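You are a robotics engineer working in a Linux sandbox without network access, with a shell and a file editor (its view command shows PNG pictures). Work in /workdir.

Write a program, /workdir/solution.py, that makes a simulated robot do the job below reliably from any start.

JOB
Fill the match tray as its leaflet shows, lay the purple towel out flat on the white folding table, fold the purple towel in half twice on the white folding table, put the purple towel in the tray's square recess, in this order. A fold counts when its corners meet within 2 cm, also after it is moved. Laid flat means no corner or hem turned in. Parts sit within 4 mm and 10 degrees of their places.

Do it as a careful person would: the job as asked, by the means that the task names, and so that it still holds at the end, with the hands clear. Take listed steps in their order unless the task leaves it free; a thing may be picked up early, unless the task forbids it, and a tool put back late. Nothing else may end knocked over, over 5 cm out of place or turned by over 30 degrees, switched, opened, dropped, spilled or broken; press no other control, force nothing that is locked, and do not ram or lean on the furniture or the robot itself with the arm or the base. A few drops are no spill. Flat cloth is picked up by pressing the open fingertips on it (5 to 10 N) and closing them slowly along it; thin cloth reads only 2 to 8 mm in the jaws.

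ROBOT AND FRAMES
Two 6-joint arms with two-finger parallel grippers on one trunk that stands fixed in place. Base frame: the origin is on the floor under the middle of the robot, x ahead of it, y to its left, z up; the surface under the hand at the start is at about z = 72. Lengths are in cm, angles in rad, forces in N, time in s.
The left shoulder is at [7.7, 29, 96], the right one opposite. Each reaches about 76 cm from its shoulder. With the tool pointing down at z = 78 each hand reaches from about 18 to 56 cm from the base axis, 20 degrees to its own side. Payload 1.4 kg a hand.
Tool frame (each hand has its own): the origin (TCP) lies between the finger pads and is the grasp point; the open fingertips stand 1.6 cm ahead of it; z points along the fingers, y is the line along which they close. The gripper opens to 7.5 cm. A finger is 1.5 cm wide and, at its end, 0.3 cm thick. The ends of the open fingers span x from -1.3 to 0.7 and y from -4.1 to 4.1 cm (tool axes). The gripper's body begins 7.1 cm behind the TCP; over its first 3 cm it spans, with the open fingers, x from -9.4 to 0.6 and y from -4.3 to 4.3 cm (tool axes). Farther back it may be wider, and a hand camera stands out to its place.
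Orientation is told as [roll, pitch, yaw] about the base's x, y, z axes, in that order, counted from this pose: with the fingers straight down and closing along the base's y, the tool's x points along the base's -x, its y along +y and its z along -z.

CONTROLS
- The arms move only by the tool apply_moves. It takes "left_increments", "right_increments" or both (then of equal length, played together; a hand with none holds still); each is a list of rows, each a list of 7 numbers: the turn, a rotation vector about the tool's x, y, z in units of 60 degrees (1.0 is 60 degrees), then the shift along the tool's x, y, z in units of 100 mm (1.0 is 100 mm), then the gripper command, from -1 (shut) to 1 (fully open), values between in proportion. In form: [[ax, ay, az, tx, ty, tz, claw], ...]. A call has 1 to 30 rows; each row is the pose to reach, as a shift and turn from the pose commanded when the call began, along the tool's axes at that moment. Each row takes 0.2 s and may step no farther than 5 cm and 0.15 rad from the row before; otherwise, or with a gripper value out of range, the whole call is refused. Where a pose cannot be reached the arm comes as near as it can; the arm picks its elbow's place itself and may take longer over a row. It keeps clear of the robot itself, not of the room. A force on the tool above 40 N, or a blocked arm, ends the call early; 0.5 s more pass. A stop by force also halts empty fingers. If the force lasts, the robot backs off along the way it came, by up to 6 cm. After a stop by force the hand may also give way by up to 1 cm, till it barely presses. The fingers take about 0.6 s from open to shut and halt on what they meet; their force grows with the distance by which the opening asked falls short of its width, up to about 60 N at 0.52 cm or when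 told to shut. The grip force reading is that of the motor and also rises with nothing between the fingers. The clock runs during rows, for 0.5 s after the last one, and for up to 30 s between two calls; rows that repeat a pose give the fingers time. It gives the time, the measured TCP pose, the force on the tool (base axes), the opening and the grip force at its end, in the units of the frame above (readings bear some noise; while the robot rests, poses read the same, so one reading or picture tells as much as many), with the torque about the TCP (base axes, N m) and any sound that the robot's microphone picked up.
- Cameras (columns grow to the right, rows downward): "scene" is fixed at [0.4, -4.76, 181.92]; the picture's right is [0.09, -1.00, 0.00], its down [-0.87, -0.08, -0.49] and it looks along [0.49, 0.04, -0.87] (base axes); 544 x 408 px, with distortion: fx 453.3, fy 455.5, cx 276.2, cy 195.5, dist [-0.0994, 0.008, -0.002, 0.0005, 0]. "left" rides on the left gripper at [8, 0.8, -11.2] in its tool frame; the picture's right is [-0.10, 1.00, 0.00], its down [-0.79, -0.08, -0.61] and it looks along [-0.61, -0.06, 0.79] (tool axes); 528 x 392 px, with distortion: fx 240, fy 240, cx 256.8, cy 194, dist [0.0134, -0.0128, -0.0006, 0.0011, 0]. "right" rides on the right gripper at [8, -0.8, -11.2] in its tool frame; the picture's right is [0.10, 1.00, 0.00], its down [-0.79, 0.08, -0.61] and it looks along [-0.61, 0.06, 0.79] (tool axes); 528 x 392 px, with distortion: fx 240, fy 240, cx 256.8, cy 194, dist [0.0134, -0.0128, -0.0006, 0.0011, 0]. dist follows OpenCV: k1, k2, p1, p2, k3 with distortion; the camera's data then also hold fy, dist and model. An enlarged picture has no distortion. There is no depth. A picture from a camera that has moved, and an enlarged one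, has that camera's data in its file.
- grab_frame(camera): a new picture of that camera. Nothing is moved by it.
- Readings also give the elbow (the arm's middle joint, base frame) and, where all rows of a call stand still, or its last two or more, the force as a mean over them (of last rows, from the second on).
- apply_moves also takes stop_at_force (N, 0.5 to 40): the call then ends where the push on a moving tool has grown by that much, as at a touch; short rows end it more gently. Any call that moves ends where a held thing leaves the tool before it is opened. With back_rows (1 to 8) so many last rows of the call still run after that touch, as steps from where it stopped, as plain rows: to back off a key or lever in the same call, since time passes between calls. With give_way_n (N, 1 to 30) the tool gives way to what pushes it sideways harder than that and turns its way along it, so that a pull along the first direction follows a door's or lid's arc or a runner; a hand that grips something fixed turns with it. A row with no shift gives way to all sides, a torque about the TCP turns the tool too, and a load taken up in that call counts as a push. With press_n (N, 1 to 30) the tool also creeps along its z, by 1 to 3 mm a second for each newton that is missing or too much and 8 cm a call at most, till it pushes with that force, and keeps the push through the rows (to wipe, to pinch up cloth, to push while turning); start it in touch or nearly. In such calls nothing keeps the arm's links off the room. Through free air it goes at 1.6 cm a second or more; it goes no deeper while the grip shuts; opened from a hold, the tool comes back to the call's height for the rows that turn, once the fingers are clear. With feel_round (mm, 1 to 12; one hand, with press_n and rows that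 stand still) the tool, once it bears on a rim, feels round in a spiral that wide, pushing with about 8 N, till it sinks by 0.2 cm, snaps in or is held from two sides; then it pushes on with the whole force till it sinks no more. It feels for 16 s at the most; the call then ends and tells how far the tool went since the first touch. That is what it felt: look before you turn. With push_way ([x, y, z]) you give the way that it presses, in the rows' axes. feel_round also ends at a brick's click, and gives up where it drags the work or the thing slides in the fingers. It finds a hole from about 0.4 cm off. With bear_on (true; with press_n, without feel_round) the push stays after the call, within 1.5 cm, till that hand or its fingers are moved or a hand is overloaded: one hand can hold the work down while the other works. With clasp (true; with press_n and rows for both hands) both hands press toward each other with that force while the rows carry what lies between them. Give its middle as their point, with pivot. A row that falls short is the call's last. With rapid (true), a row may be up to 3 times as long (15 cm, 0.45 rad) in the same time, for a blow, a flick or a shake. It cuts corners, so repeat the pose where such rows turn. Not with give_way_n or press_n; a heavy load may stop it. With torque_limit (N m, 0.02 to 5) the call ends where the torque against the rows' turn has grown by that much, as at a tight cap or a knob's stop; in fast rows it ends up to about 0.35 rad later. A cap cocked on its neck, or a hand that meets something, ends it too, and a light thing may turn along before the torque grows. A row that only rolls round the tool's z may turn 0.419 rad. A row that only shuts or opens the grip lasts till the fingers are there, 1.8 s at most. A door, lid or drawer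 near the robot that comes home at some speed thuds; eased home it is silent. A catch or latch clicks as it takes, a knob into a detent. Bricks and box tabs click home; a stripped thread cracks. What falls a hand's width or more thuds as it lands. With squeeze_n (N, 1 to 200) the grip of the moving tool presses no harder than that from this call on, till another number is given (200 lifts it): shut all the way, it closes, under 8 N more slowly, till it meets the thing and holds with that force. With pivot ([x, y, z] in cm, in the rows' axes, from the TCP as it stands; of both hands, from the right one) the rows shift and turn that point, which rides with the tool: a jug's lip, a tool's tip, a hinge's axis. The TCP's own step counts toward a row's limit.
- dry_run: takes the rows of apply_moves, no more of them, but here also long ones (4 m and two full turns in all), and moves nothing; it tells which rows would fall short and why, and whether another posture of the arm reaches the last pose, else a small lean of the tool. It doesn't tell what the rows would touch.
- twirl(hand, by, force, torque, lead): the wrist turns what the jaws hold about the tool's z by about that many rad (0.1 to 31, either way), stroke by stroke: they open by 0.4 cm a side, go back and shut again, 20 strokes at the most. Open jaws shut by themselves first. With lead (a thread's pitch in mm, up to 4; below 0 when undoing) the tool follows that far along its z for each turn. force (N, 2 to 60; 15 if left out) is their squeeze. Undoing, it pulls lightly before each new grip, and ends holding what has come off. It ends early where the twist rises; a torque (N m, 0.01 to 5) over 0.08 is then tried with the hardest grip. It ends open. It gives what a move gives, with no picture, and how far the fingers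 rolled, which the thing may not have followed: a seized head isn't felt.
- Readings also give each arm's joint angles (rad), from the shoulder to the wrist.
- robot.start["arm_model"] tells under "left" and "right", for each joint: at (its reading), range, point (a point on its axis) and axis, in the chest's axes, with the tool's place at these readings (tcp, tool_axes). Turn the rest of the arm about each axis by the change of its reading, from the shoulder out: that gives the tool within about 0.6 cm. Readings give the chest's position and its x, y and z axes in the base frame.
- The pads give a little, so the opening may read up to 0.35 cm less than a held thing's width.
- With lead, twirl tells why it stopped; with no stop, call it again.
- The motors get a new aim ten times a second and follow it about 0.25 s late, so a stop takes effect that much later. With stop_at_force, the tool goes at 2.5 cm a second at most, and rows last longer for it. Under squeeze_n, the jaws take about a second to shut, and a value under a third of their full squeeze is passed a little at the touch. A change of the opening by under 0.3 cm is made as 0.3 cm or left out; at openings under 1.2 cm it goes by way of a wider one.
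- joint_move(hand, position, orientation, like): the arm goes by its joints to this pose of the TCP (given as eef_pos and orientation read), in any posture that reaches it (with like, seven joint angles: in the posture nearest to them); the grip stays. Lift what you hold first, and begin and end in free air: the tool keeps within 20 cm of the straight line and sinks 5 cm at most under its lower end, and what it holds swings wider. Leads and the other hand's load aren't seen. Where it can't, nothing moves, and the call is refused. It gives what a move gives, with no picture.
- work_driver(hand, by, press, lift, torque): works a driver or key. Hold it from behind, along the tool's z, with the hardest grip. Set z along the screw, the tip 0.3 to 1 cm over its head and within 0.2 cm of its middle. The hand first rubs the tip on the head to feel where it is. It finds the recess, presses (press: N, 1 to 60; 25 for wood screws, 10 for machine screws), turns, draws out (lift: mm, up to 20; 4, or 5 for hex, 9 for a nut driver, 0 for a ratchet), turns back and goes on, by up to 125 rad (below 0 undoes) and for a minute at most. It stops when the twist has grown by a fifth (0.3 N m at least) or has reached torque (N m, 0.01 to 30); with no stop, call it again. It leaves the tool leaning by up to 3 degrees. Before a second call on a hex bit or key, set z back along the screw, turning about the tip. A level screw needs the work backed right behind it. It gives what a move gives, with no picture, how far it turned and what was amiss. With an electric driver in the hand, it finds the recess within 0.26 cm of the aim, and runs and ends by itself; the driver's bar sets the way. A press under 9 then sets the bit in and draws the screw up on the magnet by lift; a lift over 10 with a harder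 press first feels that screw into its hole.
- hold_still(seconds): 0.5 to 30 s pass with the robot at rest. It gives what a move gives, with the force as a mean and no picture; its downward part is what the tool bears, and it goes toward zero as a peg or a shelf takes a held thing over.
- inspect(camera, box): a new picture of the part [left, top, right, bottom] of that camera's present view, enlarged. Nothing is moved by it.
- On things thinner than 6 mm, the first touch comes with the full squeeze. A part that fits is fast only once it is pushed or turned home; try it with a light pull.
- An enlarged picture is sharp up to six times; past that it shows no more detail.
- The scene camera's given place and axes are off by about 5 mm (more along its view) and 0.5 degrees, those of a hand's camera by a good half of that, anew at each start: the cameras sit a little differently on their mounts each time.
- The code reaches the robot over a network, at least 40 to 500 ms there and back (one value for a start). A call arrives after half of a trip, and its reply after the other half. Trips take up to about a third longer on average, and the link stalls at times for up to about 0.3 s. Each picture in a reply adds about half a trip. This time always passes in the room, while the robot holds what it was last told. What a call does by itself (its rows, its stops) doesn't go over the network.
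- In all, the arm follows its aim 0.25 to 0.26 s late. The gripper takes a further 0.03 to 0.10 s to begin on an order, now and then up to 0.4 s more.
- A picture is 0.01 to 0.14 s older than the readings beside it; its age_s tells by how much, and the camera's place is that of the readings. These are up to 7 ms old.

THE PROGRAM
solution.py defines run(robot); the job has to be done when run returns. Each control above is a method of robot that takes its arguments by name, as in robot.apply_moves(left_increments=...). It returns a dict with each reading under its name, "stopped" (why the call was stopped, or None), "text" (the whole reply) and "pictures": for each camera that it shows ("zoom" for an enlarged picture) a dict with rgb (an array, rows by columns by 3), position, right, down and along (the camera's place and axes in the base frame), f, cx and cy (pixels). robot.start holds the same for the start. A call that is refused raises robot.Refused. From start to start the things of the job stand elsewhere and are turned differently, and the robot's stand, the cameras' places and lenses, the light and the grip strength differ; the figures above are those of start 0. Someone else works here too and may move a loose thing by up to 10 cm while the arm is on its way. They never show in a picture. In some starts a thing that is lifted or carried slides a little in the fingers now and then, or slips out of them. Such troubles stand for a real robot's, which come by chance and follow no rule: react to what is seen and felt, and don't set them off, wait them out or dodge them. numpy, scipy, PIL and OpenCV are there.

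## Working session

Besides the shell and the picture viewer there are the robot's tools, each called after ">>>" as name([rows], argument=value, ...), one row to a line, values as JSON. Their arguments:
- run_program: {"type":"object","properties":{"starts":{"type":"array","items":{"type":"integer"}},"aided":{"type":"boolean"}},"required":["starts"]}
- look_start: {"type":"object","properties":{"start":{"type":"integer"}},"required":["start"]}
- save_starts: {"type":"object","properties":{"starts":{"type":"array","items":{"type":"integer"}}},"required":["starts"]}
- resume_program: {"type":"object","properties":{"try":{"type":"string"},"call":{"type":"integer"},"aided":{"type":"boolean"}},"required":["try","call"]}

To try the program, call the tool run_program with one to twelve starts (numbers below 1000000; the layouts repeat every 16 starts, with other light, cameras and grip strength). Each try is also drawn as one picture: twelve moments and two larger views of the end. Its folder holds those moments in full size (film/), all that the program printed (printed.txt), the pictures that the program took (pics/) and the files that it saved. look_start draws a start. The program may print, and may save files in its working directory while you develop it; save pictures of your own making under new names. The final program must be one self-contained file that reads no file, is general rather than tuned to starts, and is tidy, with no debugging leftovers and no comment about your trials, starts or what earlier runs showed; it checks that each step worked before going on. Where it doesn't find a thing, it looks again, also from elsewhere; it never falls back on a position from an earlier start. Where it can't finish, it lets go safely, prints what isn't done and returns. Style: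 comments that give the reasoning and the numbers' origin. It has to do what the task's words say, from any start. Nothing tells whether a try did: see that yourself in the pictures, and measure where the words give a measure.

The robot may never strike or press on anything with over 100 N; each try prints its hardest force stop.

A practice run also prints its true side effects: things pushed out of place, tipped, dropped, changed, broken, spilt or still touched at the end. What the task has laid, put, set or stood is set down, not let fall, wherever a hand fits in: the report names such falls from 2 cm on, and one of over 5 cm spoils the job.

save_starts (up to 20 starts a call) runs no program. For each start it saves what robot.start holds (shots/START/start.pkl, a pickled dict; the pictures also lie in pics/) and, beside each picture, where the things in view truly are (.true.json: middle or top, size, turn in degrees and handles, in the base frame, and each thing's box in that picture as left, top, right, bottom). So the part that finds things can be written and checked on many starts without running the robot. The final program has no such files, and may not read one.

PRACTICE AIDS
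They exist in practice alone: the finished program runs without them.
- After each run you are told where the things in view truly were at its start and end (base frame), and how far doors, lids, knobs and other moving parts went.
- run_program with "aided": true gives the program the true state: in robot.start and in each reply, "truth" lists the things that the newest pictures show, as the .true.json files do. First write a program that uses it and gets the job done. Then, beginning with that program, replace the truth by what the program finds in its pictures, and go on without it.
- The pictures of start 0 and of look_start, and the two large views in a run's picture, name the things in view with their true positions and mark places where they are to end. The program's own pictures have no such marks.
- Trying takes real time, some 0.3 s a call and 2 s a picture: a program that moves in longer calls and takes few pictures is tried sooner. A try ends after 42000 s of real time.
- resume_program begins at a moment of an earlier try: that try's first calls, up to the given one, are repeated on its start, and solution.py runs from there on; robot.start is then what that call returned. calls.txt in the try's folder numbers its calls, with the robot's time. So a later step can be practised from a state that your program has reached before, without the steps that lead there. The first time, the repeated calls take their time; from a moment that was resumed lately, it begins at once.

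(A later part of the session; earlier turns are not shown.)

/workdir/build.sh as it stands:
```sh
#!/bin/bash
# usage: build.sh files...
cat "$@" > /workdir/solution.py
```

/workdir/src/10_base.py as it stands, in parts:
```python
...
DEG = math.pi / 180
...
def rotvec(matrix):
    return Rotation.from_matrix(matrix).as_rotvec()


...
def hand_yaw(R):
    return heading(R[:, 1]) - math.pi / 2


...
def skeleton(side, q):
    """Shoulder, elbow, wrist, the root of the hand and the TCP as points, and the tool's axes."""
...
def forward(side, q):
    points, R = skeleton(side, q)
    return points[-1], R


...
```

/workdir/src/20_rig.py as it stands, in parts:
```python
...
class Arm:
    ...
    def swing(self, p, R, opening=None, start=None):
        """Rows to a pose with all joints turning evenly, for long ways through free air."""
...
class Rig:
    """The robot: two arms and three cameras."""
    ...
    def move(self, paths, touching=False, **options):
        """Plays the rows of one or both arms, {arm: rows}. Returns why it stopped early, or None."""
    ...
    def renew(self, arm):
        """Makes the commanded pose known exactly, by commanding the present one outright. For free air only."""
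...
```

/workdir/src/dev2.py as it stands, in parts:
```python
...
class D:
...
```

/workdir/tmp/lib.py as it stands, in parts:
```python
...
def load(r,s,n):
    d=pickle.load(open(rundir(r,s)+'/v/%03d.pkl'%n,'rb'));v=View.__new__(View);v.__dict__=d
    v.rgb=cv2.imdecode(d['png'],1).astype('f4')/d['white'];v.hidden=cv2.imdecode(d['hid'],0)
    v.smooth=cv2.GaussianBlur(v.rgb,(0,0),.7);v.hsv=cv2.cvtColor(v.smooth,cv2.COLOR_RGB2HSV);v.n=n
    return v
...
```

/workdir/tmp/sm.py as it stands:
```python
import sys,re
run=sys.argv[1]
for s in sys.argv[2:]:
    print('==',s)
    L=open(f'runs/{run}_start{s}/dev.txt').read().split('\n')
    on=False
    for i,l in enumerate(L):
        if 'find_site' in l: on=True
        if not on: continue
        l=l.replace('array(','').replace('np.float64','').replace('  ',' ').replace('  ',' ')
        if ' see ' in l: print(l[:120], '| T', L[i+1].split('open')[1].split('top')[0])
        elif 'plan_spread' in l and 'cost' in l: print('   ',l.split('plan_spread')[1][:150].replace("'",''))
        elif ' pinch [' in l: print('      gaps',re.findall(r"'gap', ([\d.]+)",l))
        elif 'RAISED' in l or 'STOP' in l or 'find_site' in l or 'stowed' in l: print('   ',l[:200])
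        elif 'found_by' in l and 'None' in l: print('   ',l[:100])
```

```bash
cd /workdir; cat tmp/oc.py tmp/lib.py tmp/sv.py tmp/u1.py
```

```text
exec(open('/workdir/tmp/lib.py').read())
ims=[]
for r,s,n in eval(sys.argv[1]):
    v=load(r,s,n);im=show(v,label=f'{s}/{n} {v.tag}')
    t=v.truth['purple towel']
    for i,c in enumerate(t['own_corners']):
        p=v.project(np.array(c));dots(im,p,(0,255,0),3)
        if abs(p).max()<2000: cv2.putText(im,str(i+1),(int(p[0])+5,int(p[1])),0,.8,(0,0,255),2)
    ims.append(im)
sheet(ims,int(sys.argv[2]))
import glob,pickle,json,time,sys
for f in sorted(glob.glob('/workdir/src/[1-8]0_*.py')): exec(compile(open(f).read(),f,'exec'))
np.set_printoptions(precision=2,suppress=True,linewidth=190)
def truth(s): return {t['name']:t for t in json.load(open(f'/workdir/shots/{s}/pics/000_scene.true.json'))['things']}
class Fake:
    def __init__(s,start): s.start=start
def rig_of(s): return Rig(Fake(pickle.load(open(f'/workdir/shots/{s}/start.pkl','rb'))))
def u8(v): return np.clip(v.rgb[:,:,::-1]*220,0,255).astype('u1').copy()
def sheet(ims,n,w=None,out='/workdir/tmp/a.png'):
    w=w or min(544,1632//n);h=w*3//4
    ims=[cv2.resize(i,(w,h),interpolation=cv2.INTER_AREA) for i in ims]
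    while len(ims)%n: ims.append(ims[0]*0)
    cv2.imwrite(out,np.vstack([np.hstack(ims[i:i+n]) for i in range(0,len(ims),n)]))
NAMES={'white ball':'white match ball','red ball':'red match ball','yellow ball':'yellow match ball','blue chalk':'blue match chalk','green chalk':'green match chalk','timer':'sand shot timer','pick':'capped tip pick','shaper':'round tip shaper'}
def rundir(r,s): return '/workdir/runs/%03d_start%d'%(r,s)
def load(r,s,n):
    d=pickle.load(open(rundir(r,s)+'/v/%03d.pkl'%n,'rb'));v=View.__new__(View);v.__dict__=d
    v.rgb=cv2.imdecode(d['png'],1).astype('f4')/d['white'];v.hidden=cv2.imdecode(d['hid'],0)
    v.smooth=cv2.GaussianBlur(v.rgb,(0,0),.7);v.hsv=cv2.cvtColor(v.smooth,cv2.COLOR_RGB2HSV);v.n=n
    return v
def views(r,s): return (load(r,s,n) for n in range(len(glob.glob(rundir(r,s)+'/v/*.pkl'))))
def show(v,hid=False,label=None):
    im=u8(v)
    if hid: cv2.drawContours(im,cv2.findContours(v.hidden,cv2.RETR_LIST,cv2.CHAIN_APPROX_SIMPLE)[0],-1,(255,255,0),1)
    cv2.putText(im,label or f'{v.n} {v.tag}',(4,22),0,.8,(0,255,255),2);return im
def dots(im,px,col=(0,255,0),r=1):
    for p in np.reshape(px,(-1,2)):
        if np.isfinite(p).all() and abs(p).max()<5000: cv2.circle(im,(int(round(p[0])),int(round(p[1]))),r,col,-1)
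    return im
# sv.py RUN START "[idx]" ncols [h]
exec(open('/workdir/tmp/lib.py').read())
r,s=int(sys.argv[1]),int(sys.argv[2]);N=len(glob.glob(rundir(r,s)+'/v/*.pkl'))
sheet([show(load(r,s,i%N),len(sys.argv)>5) for i in eval(sys.argv[3]) if i<N],int(sys.argv[4]))
exec(open('/workdir/tmp/lib.py').read())
def setup(v,s):
    rig=rig_of(s%16);T=v.truth['wooden match tray'];tray=Tray(*T['centre'][:2],(T['yaw']+90)*DEG)
    table=Table(rig,tray)
    for p in table.parts: p.centre,p.axes,p.seated=p.seat(tray),tray.axes,True
    tw=Towel.__new__(Towel);tw.table,tw.rig=table,rig;tw.hands=dict(zip(rig.arms.values(),(1,-1)));tw.tried=[];tw.folds=None
    tw.site=Figure.upright(at((39,tray.point(0,44)[1]),TABLE),TOWEL/2,0.)
    return tw
if __name__=='__main__':
  ims=[]
  for r,s,n in eval(sys.argv[1]):
    v=load(r,s,n);tw=setup(v,s);m=towel_middle(v)[0];t0=time.time()
    o=Outline([v],m,28,1);tw.middle=o.middle;im=show(v,label=f'{s}/{n}')
    dots(im,v.project(np.c_[o.points,np.full(len(o.points),TABLE)][::5]),(255,255,0))
    for i,(q,p,sd) in o.tips().items():
        px=v.project(p);cv2.putText(im,'%.2f'%q,(int(px[0]),int(px[1])),0,.6,(0,0,255),2)
    c=o.oblong();print(s,n,'area %.0f'%o.area,'seen',o.seen.all(),None if c is None else (np.round(Figure(c).depths,1),np.round(Figure(c).widths,1)),'miss %.2f wavy %.2f'%(getattr(o,'missing',9),getattr(o,'wavy',9)))
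    if len(sys.argv)>3:
      for k,h in enumerate(tw.holds_for(o)):
        p=tw.plan_spread(h)
        if p:
            for a,g in p[1].items():
                px=v.project(g.point);cv2.circle(im,px.astype(int).tolist(),9,(0,255,0) if a.side=='left' else (255,0,0),2)
            print('   hold',k,'cost %.1f'%p[0],'way',p[5][0],[(a.side[0],len(g.sides),g.point[:2],round(hand_yaw(p[2][a])/DEG),round(math.asin(-p[2][a][2,0])/DEG),'->',round(hand_yaw(p[4][a])/DEG),round(math.asin(-p[4][a][2,0])/DEG)) for a,g in p[1].items()],'%.1fs'%(time.time()-t0))
            break
    ims.append(im)
  sheet(ims,int(sys.argv[2]))
```

```bash
cd /workdir; ls runs/011_start20; grep -n -i "short\|clear\|itself" runs/011_start20/calls.txt | head; head -c 1500 runs/011_start20/calls.txt; sed -n '/find_site/,$p' runs/011_start20/dev.txt | grep -v ' fit q' | awk '$2>=228 && $2<=335 || /TRUE/' | sed -n '5,50p' | cut -c1-330
```

```text
calls.txt
dev.txt
film
film.png
pics
printed.txt
solution.py
v
1 0.1 s grab_frame
2 4.8 s apply_moves
3 4.8 s grab_frame
4 5.6 s inspect
5 6.5 s joint_move
6 10.0 s apply_moves
7 10.8 s apply_moves
8 10.8 s inspect
9 14.3 s apply_moves
10 14.3 s inspect
11 16.5 s apply_moves
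12 16.6 s inspect
13 18.5 s apply_moves
14 18.6 s inspect
15 22.2 s apply_moves
16 25.6 s apply_moves
17 26.4 s apply_moves
18 27.1 s joint_move
19 30.7 s apply_moves
20 33.3 s apply_moves
21 33.3 s inspect
22 36.4 s apply_moves
23 36.4 s inspect
24 38.4 s apply_moves
25 38.4 s grab_frame
26 41.4 s apply_moves
27 41.4 s inspect
28 45.4 s apply_moves
29 45.4 s grab_frame
30 45.5 s inspect
31 49.4 s apply_moves
32 50.8 s apply_moves
33 50.8 s grab_frame
34 54.0 s apply_moves
35 55.7 s apply_moves
36 55.7 s grab_frame
37 56.3 s grab_frame
38 56.4 s inspect
39 64.1 s apply_moves
40 67.5 s apply_moves
41 71.4 s apply_moves
42 71.5 s inspect
43 71.6 s inspect
44 75.4 s apply_moves
45 78.8 s apply_moves
46 78.8 s grab_frame
47 78.9 s inspect
48 84.0 s apply_moves
49 87.9 s apply_moves
50 92.3 s apply_moves
51 94.3 s apply_moves
52 94.4 s inspect
53 94.5 s inspect
54 98.5 s apply_moves
55 102.1 s apply_moves
56 102.1 s grab_frame
57 102.2 s inspect
58 109.7 s apply_moves
59 111.0 s apply_moves
60 114.4 s apply_moves
61 118.3 s apply_moves
62 118.4 s inspect
63 118.5 s inspect
64 122.4 s apply_moves
65 125.8 s apply_moves
66 125.8 s grab_frame
67 125.9 s inspect
68 130.8 s apply_moves
69 134.9 s apply_moves
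70 139.3 s apply_moves
71 141.3 s apply_moves
72 141.3 s inspect
73 1      TRUE open 0.56 top 74.2 [[44.3, 41.8, 72.3], [50.2, 17.2, 73.2], [26.9, 11.9, 73.7], [49.4, 22.8, 73.3]] maxH 34.59 max3 34.62
[ 228.2  965 p41] see folds None area 647 seen 1.00 miss 0.36 wavy 0.12 (array([25.29, 25.59]), array([25.17, 25.82])) err [0.16 0.49 0.28 0.17] 
      TRUE open 1.0 top 73.6 [[62.4, 24.6, 72.3], [49.3, 3.7, 73.6], [27.2, 16.1, 72.3], [40.6, 38.0, 72.3]] maxH 36.21 max3 36.21
[ 242.4 1000 p42] found_by left [62.42 25.09 72.  ] [-0.06 -0.1   0.  ] to true [ 0.03 -0.39  0.3 ]
[ 242.4 1002 p43] found_by right [49.38  3.56 72.  ] [0.44 0.65 0.  ] to true [-0.52 -0.51  1.6 ]
[ 248.6 1043 p43] pinch [('left', (-65, 37), 'gap', 0.32, 'tip', array([60.48, 24.33, 71.99]), 'off', array([ 0.34,  0.03, -0.31]), 'F', array([2.2 , 1.42, 6.98])), ('right', (15, 25), 'gap', 0.28, 'tip', array([49.36,  6.04, 72.4 ]), 'off', array([ 0.12, -0.4 ,  0.1 ]), 'F', array([-2.88, -3.41,  9.4 ]))]
[ 250.1 1057 p43] follow 4 [('l', array([59.81, 24.59, 74.31]), 'off', array([-0.23,  0.  , -0.46]), 0.3), ('r', array([48.89,  6.3 , 74.9 ]), 'off', array([-0.03,  0.03, -0.17]), 0.28)]
[ 255.6 1108 p43] follow 16 [('l', array([46.28, 33.84, 80.66]), 'off', array([ 2.06, -0.12,  2.53]), 0.28), ('r', array([38.87, 12.55, 81.61]), 'off', array([ 5.62, -2.07,  3.62]), 0.25)]
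[ 255.6 1109 p44] found_by left [40.74 38.1  72.  ] [0.07 0.08 0.  ] to true [ 0.09 -0.38  0.3 ]
[ 255.6 1111 p45] found_by right [27.61 16.92 72.  ] [-0.52  0.21  0.  ] to true [ 0.62 -1.23  0.3 ]
[ 257.9 1129 p45] follow 8 [('l', array([44.96, 31.16, 76.71]), 'off', array([ 2.4 , -3.89,  3.71]), 0.28), ('r', array([37.4 , 14.34, 76.57]), 'off', array([ 6.38, -1.4 ,  3.57]), 0.25)]
[ 257.9 1132 p47]    own [[44.8, 30.7, 76.8], [37.6, 13.0, 77.1], [27.7, 15.9, 72.3], [40.9, 37.8, 72.3]] maxH 25.57 max3 25.57
[ 261.7 1149 p47] PLAY STOP fell short [('left', array([46.46, 34.84, 80.62]), array([43.92, 32.71, 77.87])), ('right', array([39.66, 11.68, 79.85]), array([34.69, 15.58, 77.46]))]
[ 261.7 1149 p47] fold True
[ 269.1 1167 p49] see folds 1 area 327 seen 1.00 miss 0.39 wavy 0.14 (array([12.58, 12.96]), array([25.84, 25.48])) err [1.35 3.59 0.09 0.23] 
      TRUE open 0.52 top 74.7 [[48.8, 33.4, 73.7], [37.9, 10.6, 74.7], [27.7, 15.9, 72.3], [40.9, 37.8, 72.3]] maxH 27.41 max3 27.47
[ 275.7 1181 p50] found_by left [40.97 37.85 72.  ] [0.02 0.21 0.  ] to true [-0.09 -0.26  0.3 ]
[ 282.3 1223 p50] pinch [('left', (-29, 10), 'gap', 0.44, 'tip', array([42.85, 34.19, 72.06]), 'off', array([ 0.3 ,  0.57, -0.72]), 'F', array([2.58, 1.85, 5.06]))]
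[ 283.6 1237 p50] follow 4 [('l', array([42.81, 33.84, 74.51]), 'off', array([ 0.21,  0.04, -0.1 ]), 0.44)]
[ 287.4 1278 p50] follow 16 [('l', array([33.62, 19.5 , 78.39]), 'off', array([-0.02, -0.19, -0.01]), 0.41)]
[ 287.4 1279 p51] found_by left [27.68 16.34 72.  ] [0.4  0.71 0.  ] to true [-0.17 -0.14  0.3 ]
[ 289.7 1298 p51] follow 8 [('l', array([33.08, 18.59, 73.87]), 'off', array([ 0.02, -0.27,  0.07]), 0.41)]
[ 289.7 1299 p52]    own [[37.4, 15.2, 77.9], [36.7, 11.1, 74.8], [27.9, 16.9, 72.3], [31.6, 20.6, 75.3]] maxH 10.78 max3 11.16
[ 292.1 1318 p52] fold True
[ 297.4 1332 p54] see folds 2 area 162 seen 1.00 miss 0.51 wavy 0.11 (array([12.74, 13.  ]), array([12.87, 12.48])) err [ 2.41 13.1  11.92  0.29] 
      TRUE open 0.26 top 77.0 [[36.4, 10.6, 74.8], [36.8, 10.8, 74.1], [27.9, 16.9, 72.3], [28.9, 17.2, 73.1]] maxH 10.79 max3 10.94
[ 306.6 1353 p56] found_by right [28.18 16.96 72.  ] [-0.19  1.01  0.  ] to true [-0.1  -1.08  0.3 ]
[ 313.4 1415 p56] pinch [('right', (-34, 10), 'gap', 0.44, 'tip', array([33.07, 18.66, 72.94]), 'off', array([-0.33, -0.14, -0.74]), 'F', array([-2.02, -2.74, 10.79]))]
[ 315.1 1435 p56] follow 5 [('r', array([33.08, 18.13, 76.34]), 'off', array([ 0.03, -0.13, -0.21]), 0.41)]
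[ 315.1 1437 p57]    own [[35.2, 11.8, 75.3], [36.3, 11.3, 74.6], [29.0, 18.4, 72.3], [29.1, 18.7, 76.1]] maxH 10.32 max3 10.44
[ 320.2 1486 p57] follow 22 [('r', array([ 30.53, -20.85,  90.78]), 'off', array([-0.25,  0.  , -0.22]), 0.41)]
[ 320.2 1489 p59]    own [[33.8, -25.6, 91.0], [35.6, -11.0, 72.4], [38.0, -6.4, 75.7], [26.4, -22.1, 91.0]] maxH 19.65 max3 24.91
[ 325.8 1562 p59] follow 24 [('r', array([ 30.62, -32.71,  74.13]), 'off', array([-0.16,  0.14,  0.05]), 0.41)]
[ 325.8 1566 p61]    own [[34.6, -35.9, 72.7], [35.7, -11.2, 72.9], [34.1, -9.2, 74.8], [26.6, -33.0, 75.1]] maxH 26.70 max3 26.79
[ 331.8 1607 p62] stowed False END [[-4.8, -6.1, 72.7], [-3.7, 18.6, 72.8], [-5.1, 20.6, 74.7], [-12.4, -3.8, 72.9]] maxH 26.70 max3 26.78 top 76.7
      TRUE open 0.37 top 76.7 [[34.6, -35.9, 72.7], [35.7, -11.2, 72.8], [34.3, -9.2, 74.7], [27.0, -33.6, 72.9]] maxH 26.70 max3 26.78
      TRUE open 0.7 top 75.8 [[50.8, 4.5, 72.3], [57.8, 19.3, 72.3], [40.6, 25.8, 72.3], [27.9, 13.4, 73.2]] maxH 30.48 max3 30.49
      TRUE open 0.81 top 74.3 [[27.5, 14.3, 72.6], [50.9, 3.9, 72.3], [59.8, 27.6, 73.0], [37.6, 26.5, 72.3]] maxH 34.93 max3 34.93
      TRUE open 1.0 top 73.3 [[37.5, 36.4, 73.3], [27.8, 13.3, 72.9], [51.2, 3.3, 72.8], [60.9, 27.2, 73.1]] maxH 35.90 max3 35.90
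      TRUE open 0.56 top 74.2 [[37.5, 36.3, 73.2], [28.4, 12.8, 72.9], [30.5, 12.6, 73.2], [39.9, 35.4, 73.6]] maxH 25.36 max3 25.37
      TRUE open 0.29 top 76.3 [[28.1, 14.8, 73.3], [28.2, 14.3, 72.8], [30.3, 13.9, 73.0], [30.1, 12.0, 73.7]] maxH 3.44 max3 3.46
      TRUE open 0.38 top 75.9 [[56.6, 35.1, 72.4], [54.4, 34.3, 72.7], [34.9, 28.9, 72.4], [33.7, 28.6, 74.1]] maxH 23.80 max3 23.87
      TRUE open 0.38 top 75.9 [[56.6, 35.1, 72.4], [54.4, 34.3, 72.7], [34.9, 28.9, 72.4], [33.7, 28.6, 74.1]] maxH 23.80 max3 23.87
```

```bash
cd /workdir; cat > tmp/k1.py <<'EOF'
exec(open('/workdir/tmp/lib.py').read())
for r,s,n in eval(sys.argv[1]):
    v=load(r,s,n);print(s,n,v.tag)
    S={}
    for side,a in v.arms.items():
        pts,R=skeleton(side,a['read']);S[side]=pts,R
        print(' ',side,'q',a['read'],'yaw',round(hand_yaw(R)/DEG),'tilt',round(math.asin(-R[2,0])/DEG));print('    ',pts.round(1).tolist(),'cam',(pts[-1]+R@[8.8,0,-12]).round(1))
EOF
python tmp/k1.py "[(11,20,44),(11,20,46),(11,0,198),(11,0,200),(11,21,85),(11,21,86)]"; python tmp/sv.py 11 20 "[44,45,46,47,48,49]" 3
```

```text
20 44 found_by
  left q [ 0.12  0.79  1.34  1.28 -0.3   2.05] yaw -110 tilt 22
     [[8.0, 30.2, 96.0], [26.7, 32.4, 114.5], [50.5, 35.2, 106.6], [48.5, 35.0, 99.5], [46.0, 33.6, 82.5]] cam [51.1 45.3 90.3]
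  right q [ 0.94  1.08  0.77  0.98  0.01 -0.3 ] yaw 71 tilt 17
     [[7.2, -28.4, 96.0], [21.0, -9.6, 108.4], [35.9, 10.7, 107.4], [37.2, 12.6, 100.4], [38.8, 12.9, 83.3]] cam [34.1  1.8 92.1]
20 46 fold 8
  left q [ 0.04  0.81  1.48  1.12 -0.27  2.01] yaw -112 tilt 20
     [[8.0, 30.1, 96.0], [27.0, 30.9, 114.3], [49.4, 31.8, 102.7], [47.4, 31.7, 95.5], [44.7, 30.9, 78.6]] cam [50.4 42.1 86.6]
  right q [ 0.98  1.26  0.61  1.01  0.04 -0.4 ] yaw 79 tilt 14
     [[7.1, -28.3, 96.0], [21.1, -7.4, 104.0], [35.1, 13.5, 102.5], [36.2, 15.1, 95.4], [37.4, 14.8, 78.2]] cam [34.5  3.6 87.6]
0 198 found_by
  left q [ 0.36  1.02  0.92  1.49 -0.38  2.04] yaw -95 tilt 27
     [[7.9, 30.7, 96.0], [29.0, 38.6, 109.8], [52.4, 47.3, 106.6], [50.5, 46.6, 99.5], [48.8, 43.2, 82.7]] cam [50.5 56.3 89.5]
  right q [1.   1.31 0.44 0.67 0.02 0.05] yaw 56 tilt 41
     [[7.1, -28.3, 96.0], [20.9, -6.9, 102.9], [34.5, 14.3, 104.6], [37.1, 18.4, 99.0], [40.9, 25.2, 83.7]] cam [32.8 13.1 86.8]
0 200 fold 8
  left q [ 0.28  1.02  1.1   1.36 -0.36  2.04] yaw -99 tilt 27
     [[7.9, 30.6, 96.0], [29.5, 36.8, 109.9], [52.6, 43.5, 102.3], [50.3, 42.8, 95.3], [47.4, 39.6, 78.6]] cam [50.4 52.6 85.3]
  right q [1.05 1.47 0.34 0.67 0.04 0.03] yaw 60 tilt 38
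     [[7.0, -28.3, 96.0], [20.2, -5.5, 98.6], [32.8, 16.3, 98.7], [35.1, 20.2, 92.8], [37.7, 26.5, 77.0]] cam [30.8 14.  81.1]
21 85 views_of
  left q [-0.2   1.03  0.86  1.43 -0.21 -0.64] yaw 27 tilt -15
     [[8.0, 29.6, 96.0], [30.1, 25.2, 109.6], [54.8, 20.2, 107.6], [53.5, 20.5, 100.3], [46.2, 15.8, 85.5]] cam [41.1 14.1 99.3]
  right q [ 0.99  0.94  0.94  1.3   0.15 -1.66] yaw -208 tilt 9
     [[7.1, -28.3, 96.0], [18.7, -10.5, 111.6], [32.4, 10.6, 109.9], [32.3, 10.4, 102.5], [33.7, 9.2, 85.4]] cam [43.1  4.5 95.9]
21 86 views_of
  left q [-0.19  1.01  0.86  1.43 -0.27 -0.76] yaw 34 tilt -17
     [[8.0, 29.6, 96.0], [30.0, 25.3, 109.9], [54.7, 20.4, 108.2], [53.5, 20.7, 100.9], [46.5, 14.6, 86.4]] cam [ 41.9  12.8 100.5]
  right q [ 0.94  0.88  0.81  1.2   0.06 -0.05] yaw 57 tilt 14
     [[7.2, -28.4, 96.0], [19.2, -11.9, 112.8], [34.0, 8.3, 115.7], [35.0, 9.8, 108.5], [34.2, 10.1, 91.3]] cam [ 28.4   0.2 100.8]
```

View /workdir/tmp/a.png

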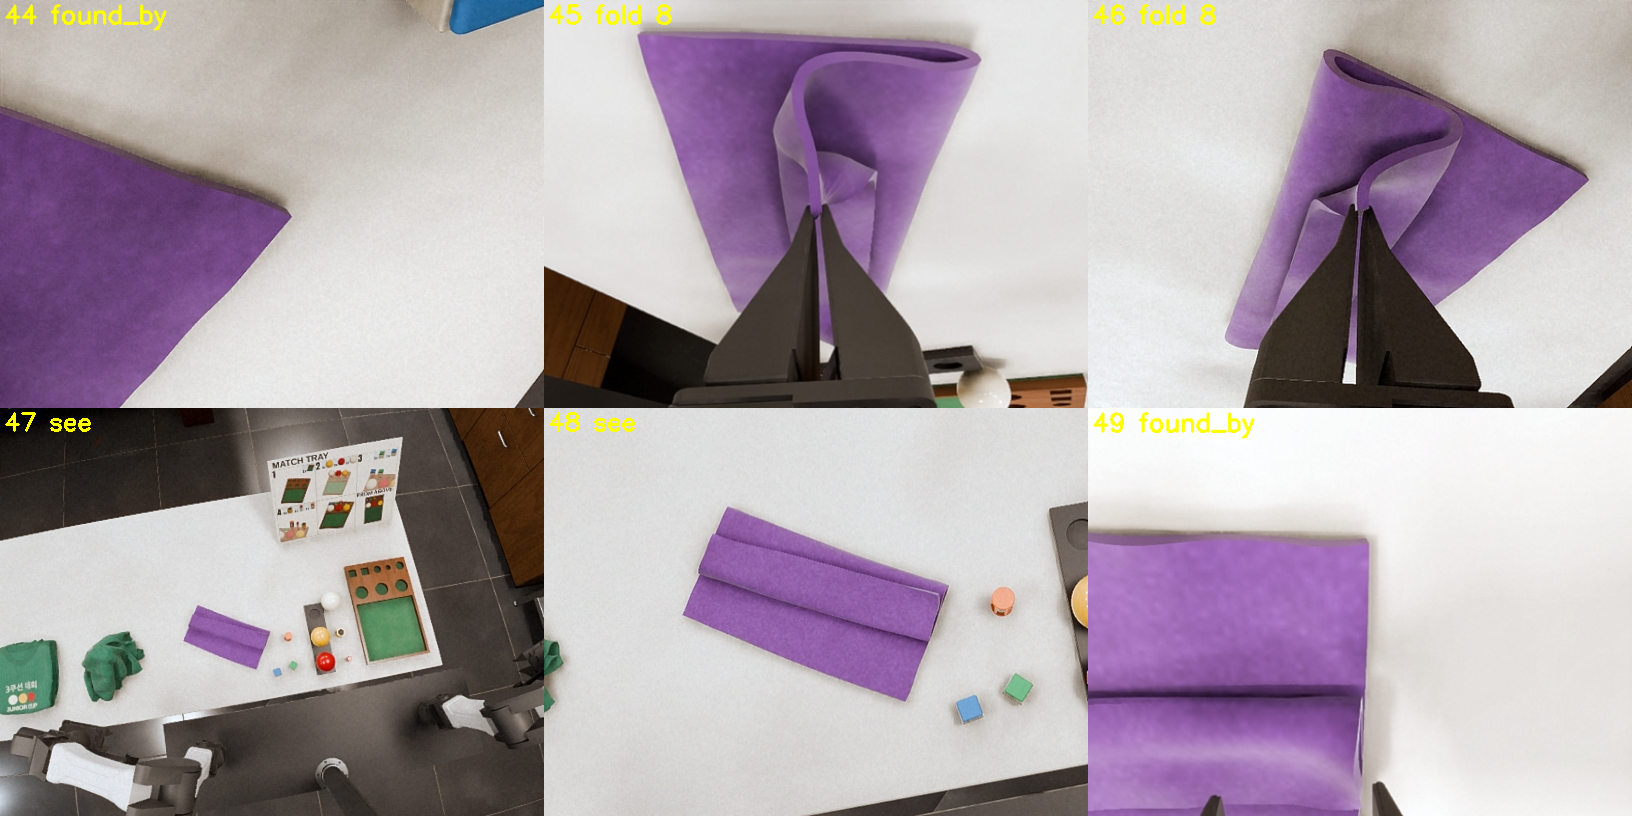

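```bash
cd /workdir
cat > tmp/e9.py <<'EOF'

def rows_to(arm,poses):
    p0,R0=arm.command
    return [[*map(float,rotvec(R0.T@R)/(60*DEG)),*map(float,(p-p0)@R0/10),0.0] for p,R in poses]
def run(robot):
    rig=Rig(robot);L,R_=rig.arms.values()
    f=open('out.txt','w',buffering=1)
    for a in L,R_: rig.renew(a)
    def dry(tag,**k):
        try: r=robot.dry_run(**{s+'_increments':rows_to(rig.arms[s],[forward(s,np.array(q)) for q in qs]) for s,qs in k.items()})
        except robot.Refused as e: r={'text':'REFUSED '+str(e)}
        print(tag,{k:v for k,v in r.items() if k!='pictures'},'\n',file=f)
    dry('ok',left=[[0.12,0.79,1.34,1.28,-0.3,1.0]])
    for r in 2.0,2.03,2.045,2.055,2.1: dry('roll %s'%r,left=[[0.12,0.79,1.34,1.28,-0.3,1.0],[0.12,0.79,1.34,1.28,-0.3,r]])
    dry('right',right=[[0.5,1.08,0.77,0.98,0,-0.3],[0.94,1.08,0.77,0.98,0,-0.3],[1.05,1.15,0.77,0.98,0,-0.3]],left=[[0.5,0.79,1.34,1.28,-0.3,1.0]]*3)
    dry('both',right=[[0.5,0.8,0.94,1.3,0.15,-1.0],[0.99,0.94,0.94,1.3,0.15,-1.66],[1.03,1.0,0.94,1.3,0.15,-1.66]],left=[[-0.2,1.03,0.86,1.43,-0.21,-0.64]]*3)
    # real moves: to the roll limit with both arms moving
    rig.move({L:L.swing(*forward('left',np.array([0.3,0.6,1.34,1.28,-0.3,1.6]))),R_:R_.swing(*forward('right',np.array([0.6,0.8,0.77,0.98,0,-0.3])))})
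    n=16
    ql=np.linspace([0.3,0.6,1.34,1.28,-0.3,1.6],[0.12,0.79,1.34,1.28,-0.3,2.3],n);qr=np.linspace([0.6,0.8,0.77,0.98,0,-0.3],[1.0,1.1,0.77,0.98,0,-0.3],n)
    rig.move({L:[(*forward('left',q),0.) for q in ql],R_:[(*forward('right',q),0.) for q in qr]},True)
    print('REAL',D.last['text'],L.read,R_.read,file=f)
EOF
./build.sh src/[1-8]0_*.py src/dev2.py tmp/e9.py
```

```text
(no output)
```

>>> run_program(starts=[4], aided=true)

```text
start 4: the program ran to its end; ended at 12 s after 12 calls; force stops 0; side effects: none; picture: runs/012_start4/film.png
truly, at the start (base frame, cm): red match ball middle [26.0, -6.0, 75.8], turned -90.0 degrees; yellow match ball middle [34.0, -6.0, 75.8], turned -90.0 degrees; white match ball middle [44.7, -11.8, 75.1], turned -9.0 degrees; blue match chalk middle [25.7, 9.4, 73.3], turned -170.0 degrees; green match chalk middle [26.9, 4.0, 73.3], turned 47.0 degrees; sand shot timer middle [36.0, 4.0, 74.5], turned 8.0 degrees; capped tip pick middle [25.6, -13.5, 74.1], turned -20.0 degrees; round tip shaper middle [34.4, -12.9, 73.5], turned -36.0 degrees; purple towel middle [58.7, -4.6, 73.8], its own corners [[51.8, -5.5, 72.4], [57.3, -12.7, 72.4], [62.6, -12.3, 72.3], [63.9, 9.1, 72.7]], 41% lying open; white folding table top [54.0, 30.0, 72.0], turned -90.0 degrees; tray's square recess top [33.0, -29.9, 72.4], turned -90.0 degrees; black ball rest middle [34.0, -6.0, 72.6], turned -90.0 degrees; wooden match tray middle [39.5, -29.9, 72.9], turned -90.0 degrees
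truly, at the end (base frame, cm): red match ball middle [26.0, -6.0, 75.8], turned -90.0 degrees; yellow match ball middle [34.0, -6.0, 75.8], turned -90.0 degrees; white match ball middle [44.7, -11.8, 75.1], turned -9.0 degrees; blue match chalk middle [25.7, 9.4, 73.3], turned -170.0 degrees; green match chalk middle [26.9, 4.0, 73.3], turned 47.0 degrees; sand shot timer middle [36.0, 4.0, 74.5], turned 8.0 degrees; capped tip pick middle [25.6, -13.5, 74.1], turned -20.0 degrees; round tip shaper middle [34.4, -12.9, 73.5], turned -36.0 degrees; purple towel middle [58.7, -4.6, 73.8], its own corners [[51.8, -5.5, 72.4], [57.3, -12.7, 72.4], [62.6, -12.3, 72.3], [63.9, 9.1, 72.7]], 41% lying open; white folding table top [54.0, 30.0, 72.0], turned -90.0 degrees; tray's square recess top [33.0, -29.9, 72.4], turned -90.0 degrees; black ball rest middle [34.0, -6.0, 72.6], turned -90.0 degrees; green t-shirt middle [36.9, 62.0, 75.5], its own corners (two of the hem, then the upper outer ends) [[28.8, 62.5, 72.2], [36.4, 64.3, 72.1], [38.5, 52.2, 72.1], [30.8, 69.3, 72.3]], the middle of its top edge [46.1, 56.7, 72.2], 17% lying open
```

```bash
cd /workdir; cat runs/012_start4/out.txt | cut -c1-1500
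```

```text
ok {'stopped': None, 'text': 'every row is in reach', 'every row is in reach': '', 'truth': [{'name': 'red match ball', 'centre': [26.0, -6.0, 75.8], 'size': [6.2, 6.2, 6.2], 'yaw': -90.0, 'tilt': 0, 'foot_top_z': [72.7, 78.8]}, {'name': 'yellow match ball', 'centre': [34.0, -6.0, 75.8], 'size': [6.2, 6.2, 6.2], 'yaw': -90.0, 'tilt': 0, 'foot_top_z': [72.7, 78.8]}, {'name': 'white match ball', 'centre': [44.7, -11.8, 75.1], 'size': [6.2, 6.2, 6.2], 'yaw': -9.0, 'tilt': 0, 'foot_top_z': [72.0, 78.1]}, {'name': 'blue match chalk', 'centre': [25.7, 9.4, 73.3], 'size': [2.4, 2.4, 2.7], 'yaw': -170.0, 'tilt': 0, 'foot_top_z': [72.0, 74.7]}, {'name': 'green match chalk', 'centre': [26.9, 4.0, 73.3], 'size': [2.4, 2.4, 2.7], 'yaw': 47.0, 'tilt': 0, 'foot_top_z': [72.0, 74.7]}, {'name': 'sand shot timer', 'centre': [36.0, 4.0, 74.5], 'size': [2.4, 2.4, 5.0], 'yaw': 8.0, 'tilt': 0, 'foot_top_z': [72.0, 77.0]}, {'name': 'capped tip pick', 'centre': [25.6, -13.5, 74.1], 'size': [1.6, 1.6, 4.2], 'yaw': -20.0, 'tilt': 0, 'foot_top_z': [72.0, 76.2]}, {'name': 'round tip shaper', 'centre': [34.4, -12.9, 73.5], 'size': [2.8, 2.8, 3.0], 'yaw': -36.0, 'tilt': 0, 'foot_top_z': [72.0, 75.0]}, {'name': 'purple towel', 'centre': [58.7, -4.6, 73.8], 'corners': [[63.9, 9.1, 72.7], [49.8, -0.8, 73.5], [56.4, -15.0, 73.5], [68.2, -1.4, 72.3]], 'top_z': 77.0, 'own_corners': [[51.8, -5.5, 72.4], [57.3, -12.7, 72.4], [62.6, -12.3, 72.3], [63.9, 9.1, 72.7]], 'lies_open': 0.41}, {'name': 'white folding tab

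roll 2.0 {'stopped': None, 'text': 'every row is in reach', 'every row is in reach': '', 'truth': [{'name': 'red match ball', 'centre': [26.0, -6.0, 75.8], 'size': [6.2, 6.2, 6.2], 'yaw': -90.0, 'tilt': 0, 'foot_top_z': [72.7, 78.8]}, {'name': 'yellow match ball', 'centre': [34.0, -6.0, 75.8], 'size': [6.2, 6.2, 6.2], 'yaw': -90.0, 'tilt': 0, 'foot_top_z': [72.7, 78.8]}, {'name': 'white match ball', 'centre': [44.7, -11.8, 75.1], 'size': [6.2, 6.2, 6.2], 'yaw': -9.0, 'tilt': 0, 'foot_top_z': [72.0, 78.1]}, {'name': 'blue match chalk', 'centre': [25.7, 9.4, 73.3], 'size': [2.4, 2.4, 2.7], 'yaw': -170.0, 'tilt': 0, 'foot_top_z': [72.0, 74.7]}, {'name': 'green match chalk', 'centre': [26.9, 4.0, 73.3], 'size': [2.4, 2.4, 2.7], 'yaw': 47.0, 'tilt': 0, 'foot_top_z': [72.0, 74.7]}, {'name': 'sand shot timer', 'centre': [36.0, 4.0, 74.5], 'size': [2.4, 2.4, 5.0], 'yaw': 8.0, 'tilt': 0, 'foot_top_z': [72.0, 77.0]}, {'name': 'capped tip pick', 'centre': [25.6, -13.5, 74.1], 'size': [1.6, 1.6, 4.2], 'yaw': -20.0, 'tilt': 0, 'foot_top_z': [72.0, 76.2]}, {'name': 'round tip shaper', 'centre': [34.4, -12.9, 73.5], 'size': [2.8, 2.8, 3.0], 'yaw': -36.0, 'tilt': 0, 'foot_top_z': [72.0, 75.0]}, {'name': 'purple towel', 'centre': [58.7, -4.6, 73.8], 'corners': [[63.9, 9.1, 72.7], [49.8, -0.8, 73.5], [56.4, -15.0, 73.5], [68.2, -1.4, 72.3]], 'top_z': 77.0, 'own_corners': [[51.8, -5.5, 72.4], [57.3, -12.7, 72.4], [62.6, -12.3, 72.3], [63.9, 9.1, 72.7]], 'lies_open': 0.41}, {'name': 'white foldi

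roll 2.03 {'stopped': None, 'text': 'every row is in reach', 'every row is in reach': '', 'truth': [{'name': 'red match ball', 'centre': [26.0, -6.0, 75.8], 'size': [6.2, 6.2, 6.2], 'yaw': -90.0, 'tilt': 0, 'foot_top_z': [72.7, 78.8]}, {'name': 'yellow match ball', 'centre': [34.0, -6.0, 75.8], 'size': [6.2, 6.2, 6.2], 'yaw': -90.0, 'tilt': 0, 'foot_top_z': [72.7, 78.8]}, {'name': 'white match ball', 'centre': [44.7, -11.8, 75.1], 'size': [6.2, 6.2, 6.2], 'yaw': -9.0, 'tilt': 0, 'foot_top_z': [72.0, 78.1]}, {'name': 'blue match chalk', 'centre': [25.7, 9.4, 73.3], 'size': [2.4, 2.4, 2.7], 'yaw': -170.0, 'tilt': 0, 'foot_top_z': [72.0, 74.7]}, {'name': 'green match chalk', 'centre': [26.9, 4.0, 73.3], 'size': [2.4, 2.4, 2.7], 'yaw': 47.0, 'tilt': 0, 'foot_top_z': [72.0, 74.7]}, {'name': 'sand shot timer', 'centre': [36.0, 4.0, 74.5], 'size': [2.4, 2.4, 5.0], 'yaw': 8.0, 'tilt': 0, 'foot_top_z': [72.0, 77.0]}, {'name': 'capped tip pick', 'centre': [25.6, -13.5, 74.1], 'size': [1.6, 1.6, 4.2], 'yaw': -20.0, 'tilt': 0, 'foot_top_z': [72.0, 76.2]}, {'name': 'round tip shaper', 'centre': [34.4, -12.9, 73.5], 'size': [2.8, 2.8, 3.0], 'yaw': -36.0, 'tilt': 0, 'foot_top_z': [72.0, 75.0]}, {'name': 'purple towel', 'centre': [58.7, -4.6, 73.8], 'corners': [[63.9, 9.1, 72.7], [49.8, -0.8, 73.5], [56.4, -15.0, 73.5], [68.2, -1.4, 72.3]], 'top_z': 77.0, 'own_corners': [[51.8, -5.5, 72.4], [57.3, -12.7, 72.4], [62.6, -12.3, 72.3], [63.9, 9.1, 72.7]], 'lies_open': 0.41}, {'name': 'white fold

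roll 2.045 {'stopped': None, 'text': 'every row is in reach', 'every row is in reach': '', 'truth': [{'name': 'red match ball', 'centre': [26.0, -6.0, 75.8], 'size': [6.2, 6.2, 6.2], 'yaw': -90.0, 'tilt': 0, 'foot_top_z': [72.7, 78.8]}, {'name': 'yellow match ball', 'centre': [34.0, -6.0, 75.8], 'size': [6.2, 6.2, 6.2], 'yaw': -90.0, 'tilt': 0, 'foot_top_z': [72.7, 78.8]}, {'name': 'white match ball', 'centre': [44.7, -11.8, 75.1], 'size': [6.2, 6.2, 6.2], 'yaw': -9.0, 'tilt': 0, 'foot_top_z': [72.0, 78.1]}, {'name': 'blue match chalk', 'centre': [25.7, 9.4, 73.3], 'size': [2.4, 2.4, 2.7], 'yaw': -170.0, 'tilt': 0, 'foot_top_z': [72.0, 74.7]}, {'name': 'green match chalk', 'centre': [26.9, 4.0, 73.3], 'size': [2.4, 2.4, 2.7], 'yaw': 47.0, 'tilt': 0, 'foot_top_z': [72.0, 74.7]}, {'name': 'sand shot timer', 'centre': [36.0, 4.0, 74.5], 'size': [2.4, 2.4, 5.0], 'yaw': 8.0, 'tilt': 0, 'foot_top_z': [72.0, 77.0]}, {'name': 'capped tip pick', 'centre': [25.6, -13.5, 74.1], 'size': [1.6, 1.6, 4.2], 'yaw': -20.0, 'tilt': 0, 'foot_top_z': [72.0, 76.2]}, {'name': 'round tip shaper', 'centre': [34.4, -12.9, 73.5], 'size': [2.8, 2.8, 3.0], 'yaw': -36.0, 'tilt': 0, 'foot_top_z': [72.0, 75.0]}, {'name': 'purple towel', 'centre': [58.7, -4.6, 73.8], 'corners': [[63.9, 9.1, 72.7], [49.8, -0.8, 73.5], [56.4, -15.0, 73.5], [68.2, -1.4, 72.3]], 'top_z': 77.0, 'own_corners': [[51.8, -5.5, 72.4], [57.3, -12.7, 72.4], [62.6, -12.3, 72.3], [63.9, 9.1, 72.7]], 'lies_open': 0.41}, {'name': 'white fol

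roll 2.055 {'stopped': None, 'text': 'every row is in reach', 'every row is in reach': '', 'truth': [{'name': 'red match ball', 'centre': [26.0, -6.0, 75.8], 'size': [6.2, 6.2, 6.2], 'yaw': -90.0, 'tilt': 0, 'foot_top_z': [72.7, 78.8]}, {'name': 'yellow match ball', 'centre': [34.0, -6.0, 75.8], 'size': [6.2, 6.2, 6.2], 'yaw': -90.0, 'tilt': 0, 'foot_top_z': [72.7, 78.8]}, {'name': 'white match ball', 'centre': [44.7, -11.8, 75.1], 'size': [6.2, 6.2, 6.2], 'yaw': -9.0, 'tilt': 0, 'foot_top_z': [72.0, 78.1]}, {'name': 'blue match chalk', 'centre': [25.7, 9.4, 73.3], 'size': [2.4, 2.4, 2.7], 'yaw': -170.0, 'tilt': 0, 'foot_top_z': [72.0, 74.7]}, {'name': 'green match chalk', 'centre': [26.9, 4.0, 73.3], 'size': [2.4, 2.4, 2.7], 'yaw': 47.0, 'tilt': 0, 'foot_top_z': [72.0, 74.7]}, {'name': 'sand shot timer', 'centre': [36.0, 4.0, 74.5], 'size': [2.4, 2.4, 5.0], 'yaw': 8.0, 'tilt': 0, 'foot_top_z': [72.0, 77.0]}, {'name': 'capped tip pick', 'centre': [25.6, -13.5, 74.1], 'size': [1.6, 1.6, 4.2], 'yaw': -20.0, 'tilt': 0, 'foot_top_z': [72.0, 76.2]}, {'name': 'round tip shaper', 'centre': [34.4, -12.9, 73.5], 'size': [2.8, 2.8, 3.0], 'yaw': -36.0, 'tilt': 0, 'foot_top_z': [72.0, 75.0]}, {'name': 'purple towel', 'centre': [58.7, -4.6, 73.8], 'corners': [[63.9, 9.1, 72.7], [49.8, -0.8, 73.5], [56.4, -15.0, 73.5], [68.2, -1.4, 72.3]], 'top_z': 77.0, 'own_corners': [[51.8, -5.5, 72.4], [57.3, -12.7, 72.4], [62.6, -12.3, 72.3], [63.9, 9.1, 72.7]], 'lies_open': 0.41}, {'name': 'white fol

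roll 2.1 {'stopped': None, 'text': 'every row is in reach', 'every row is in reach': '', 'truth': [{'name': 'red match ball', 'centre': [26.0, -6.0, 75.8], 'size': [6.2, 6.2, 6.2], 'yaw': -90.0, 'tilt': 0, 'foot_top_z': [72.7, 78.8]}, {'name': 'yellow match ball', 'centre': [34.0, -6.0, 75.8], 'size': [6.2, 6.2, 6.2], 'yaw': -90.0, 'tilt': 0, 'foot_top_z': [72.7, 78.8]}, {'name': 'white match ball', 'centre': [44.7, -11.8, 75.1], 'size': [6.2, 6.2, 6.2], 'yaw': -9.0, 'tilt': 0, 'foot_top_z': [72.0, 78.1]}, {'name': 'blue match chalk', 'centre': [25.7, 9.4, 73.3], 'size': [2.4, 2.4, 2.7], 'yaw': -170.0, 'tilt': 0, 'foot_top_z': [72.0, 74.7]}, {'name': 'green match chalk', 'centre': [26.9, 4.0, 73.3], 'size': [2.4, 2.4, 2.7], 'yaw': 47.0, 'tilt': 0, 'foot_top_z': [72.0, 74.7]}, {'name': 'sand shot timer', 'centre': [36.0, 4.0, 74.5], 'size': [2.4, 2.4, 5.0], 'yaw': 8.0, 'tilt': 0, 'foot_top_z': [72.0, 77.0]}, {'name': 'capped tip pick', 'centre': [25.6, -13.5, 74.1], 'size': [1.6, 1.6, 4.2], 'yaw': -20.0, 'tilt': 0, 'foot_top_z': [72.0, 76.2]}, {'name': 'round tip shaper', 'centre': [34.4, -12.9, 73.5], 'size': [2.8, 2.8, 3.0], 'yaw': -36.0, 'tilt': 0, 'foot_top_z': [72.0, 75.0]}, {'name': 'purple towel', 'centre': [58.7, -4.6, 73.8], 'corners': [[63.9, 9.1, 72.7], [49.8, -0.8, 73.5], [56.4, -15.0, 73.5], [68.2, -1.4, 72.3]], 'top_z': 77.0, 'own_corners': [[51.8, -5.5, 72.4], [57.3, -12.7, 72.4], [62.6, -12.3, 72.3], [63.9, 9.1, 72.7]], 'lies_open': 0.41}, {'name': 'white foldi

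right {'stopped': None, 'text': 'every row is in reach', 'every row is in reach': '', 'truth': [{'name': 'red match ball', 'centre': [26.0, -6.0, 75.8], 'size': [6.2, 6.2, 6.2], 'yaw': -90.0, 'tilt': 0, 'foot_top_z': [72.7, 78.8]}, {'name': 'yellow match ball', 'centre': [34.0, -6.0, 75.8], 'size': [6.2, 6.2, 6.2], 'yaw': -90.0, 'tilt': 0, 'foot_top_z': [72.7, 78.8]}, {'name': 'white match ball', 'centre': [44.7, -11.8, 75.1], 'size': [6.2, 6.2, 6.2], 'yaw': -9.0, 'tilt': 0, 'foot_top_z': [72.0, 78.1]}, {'name': 'blue match chalk', 'centre': [25.7, 9.4, 73.3], 'size': [2.4, 2.4, 2.7], 'yaw': -170.0, 'tilt': 0, 'foot_top_z': [72.0, 74.7]}, {'name': 'green match chalk', 'centre': [26.9, 4.0, 73.3], 'size': [2.4, 2.4, 2.7], 'yaw': 47.0, 'tilt': 0, 'foot_top_z': [72.0, 74.7]}, {'name': 'sand shot timer', 'centre': [36.0, 4.0, 74.5], 'size': [2.4, 2.4, 5.0], 'yaw': 8.0, 'tilt': 0, 'foot_top_z': [72.0, 77.0]}, {'name': 'capped tip pick', 'centre': [25.6, -13.5, 74.1], 'size': [1.6, 1.6, 4.2], 'yaw': -20.0, 'tilt': 0, 'foot_top_z': [72.0, 76.2]}, {'name': 'round tip shaper', 'centre': [34.4, -12.9, 73.5], 'size': [2.8, 2.8, 3.0], 'yaw': -36.0, 'tilt': 0, 'foot_top_z': [72.0, 75.0]}, {'name': 'purple towel', 'centre': [58.7, -4.6, 73.8], 'corners': [[63.9, 9.1, 72.7], [49.8, -0.8, 73.5], [56.4, -15.0, 73.5], [68.2, -1.4, 72.3]], 'top_z': 77.0, 'own_corners': [[51.8, -5.5, 72.4], [57.3, -12.7, 72.4], [62.6, -12.3, 72.3], [63.9, 9.1, 72.7]], 'lies_open': 0.41}, {'name': 'white folding 

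both {'stopped': None, 'text': 'right hand would fall short: row 2, 3 (row 2: the arm would meet the other arm; short by 5.2 cm and 0.244 rad; no clear posture reaches the last pose from here; it does with the tool turned by [0.157, -0.489, -0.035] rad about the base axes)', 'right hand would fall short': 'row 2, 3 (row 2: the arm would meet the other arm; short by 5.2 cm and 0.244 rad; no clear posture reaches the last pose from here; it does with the tool turned by [0.157, -0.489, -0.035] rad about the base axes)', 'truth': [{'name': 'red match ball', 'centre': [26.0, -6.0, 75.8], 'size': [6.2, 6.2, 6.2], 'yaw': -90.0, 'tilt': 0, 'foot_top_z': [72.7, 78.8]}, {'name': 'yellow match ball', 'centre': [34.0, -6.0, 75.8], 'size': [6.2, 6.2, 6.2], 'yaw': -90.0, 'tilt': 0, 'foot_top_z': [72.7, 78.8]}, {'name': 'white match ball', 'centre': [44.7, -11.8, 75.1], 'size': [6.2, 6.2, 6.2], 'yaw': -9.0, 'tilt': 0, 'foot_top_z': [72.0, 78.1]}, {'name': 'blue match chalk', 'centre': [25.7, 9.4, 73.3], 'size': [2.4, 2.4, 2.7], 'yaw': -170.0, 'tilt': 0, 'foot_top_z': [72.0, 74.7]}, {'name': 'green match chalk', 'centre': [26.9, 4.0, 73.3], 'size': [2.4, 2.4, 2.7], 'yaw': 47.0, 'tilt': 0, 'foot_top_z': [72.0, 74.7]}, {'name': 'sand shot timer', 'centre': [36.0, 4.0, 74.5], 'size': [2.4, 2.4, 5.0], 'yaw': 8.0, 'tilt': 0, 'foot_top_z': [72.0, 77.0]}, {'name': 'capped tip pick', 'centre': [25.6, -13.5, 74.1], 'size': [1.6, 1.6, 4.2], 'yaw': -20.0, 'tilt': 0, 'foot_top_z': [72.0, 76.2]}, {'name'

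REAL time: 11.9
left_eef_pos: [46.1, 33.51, 82.9]
left_orientation: [-0.112, -0.391, -1.862]
left_ft_force: [-3.1, -0.6, -0.3]
left_wrist_torque: [0.03, 0.0, 0.02]
left_finger_gap: 0.0
left_gripper_force: 35.2
left_joint angles: [-0.12, 0.789, 0.0, 1.328, 1.295, 1.264, -2.047]
left_elbow: [26.61, 32.49, 114.61]
right_eef_pos: [35.93, 14.64, 82.4]
right_orientation: [-0.084, -0.288, 1.318]
right_ft_force: [0.1, 1.8, -0.6]
right_wrist_torque: [-0.01, 0.02, 0.0]
right_finger_gap: 0.0
right_gripper_force: 39.9
right_joint angles: [1.002, 1.096, 0.0, 0.773, 0.974, 1.562, -0.302]
right_elbow: [19.69, -8.52, 108.11]
left joints allow a turn about the tool's z of: [0.0, -4.189]
right joints allow a turn about the tool's z of: [2.443, -1.745]
chest position: [-0.0, 0.0, 96.01]
chest axes: [[1.0, 0.0, 0.0], [0.0, 1.0, 0.0], [0.0, 0.0, 1.0]] [ 0.12  0.79  1.33  1.29 -0.31  2.05] [ 1.    1.09  0.78  0.97  0.01 -0.3 ]
```

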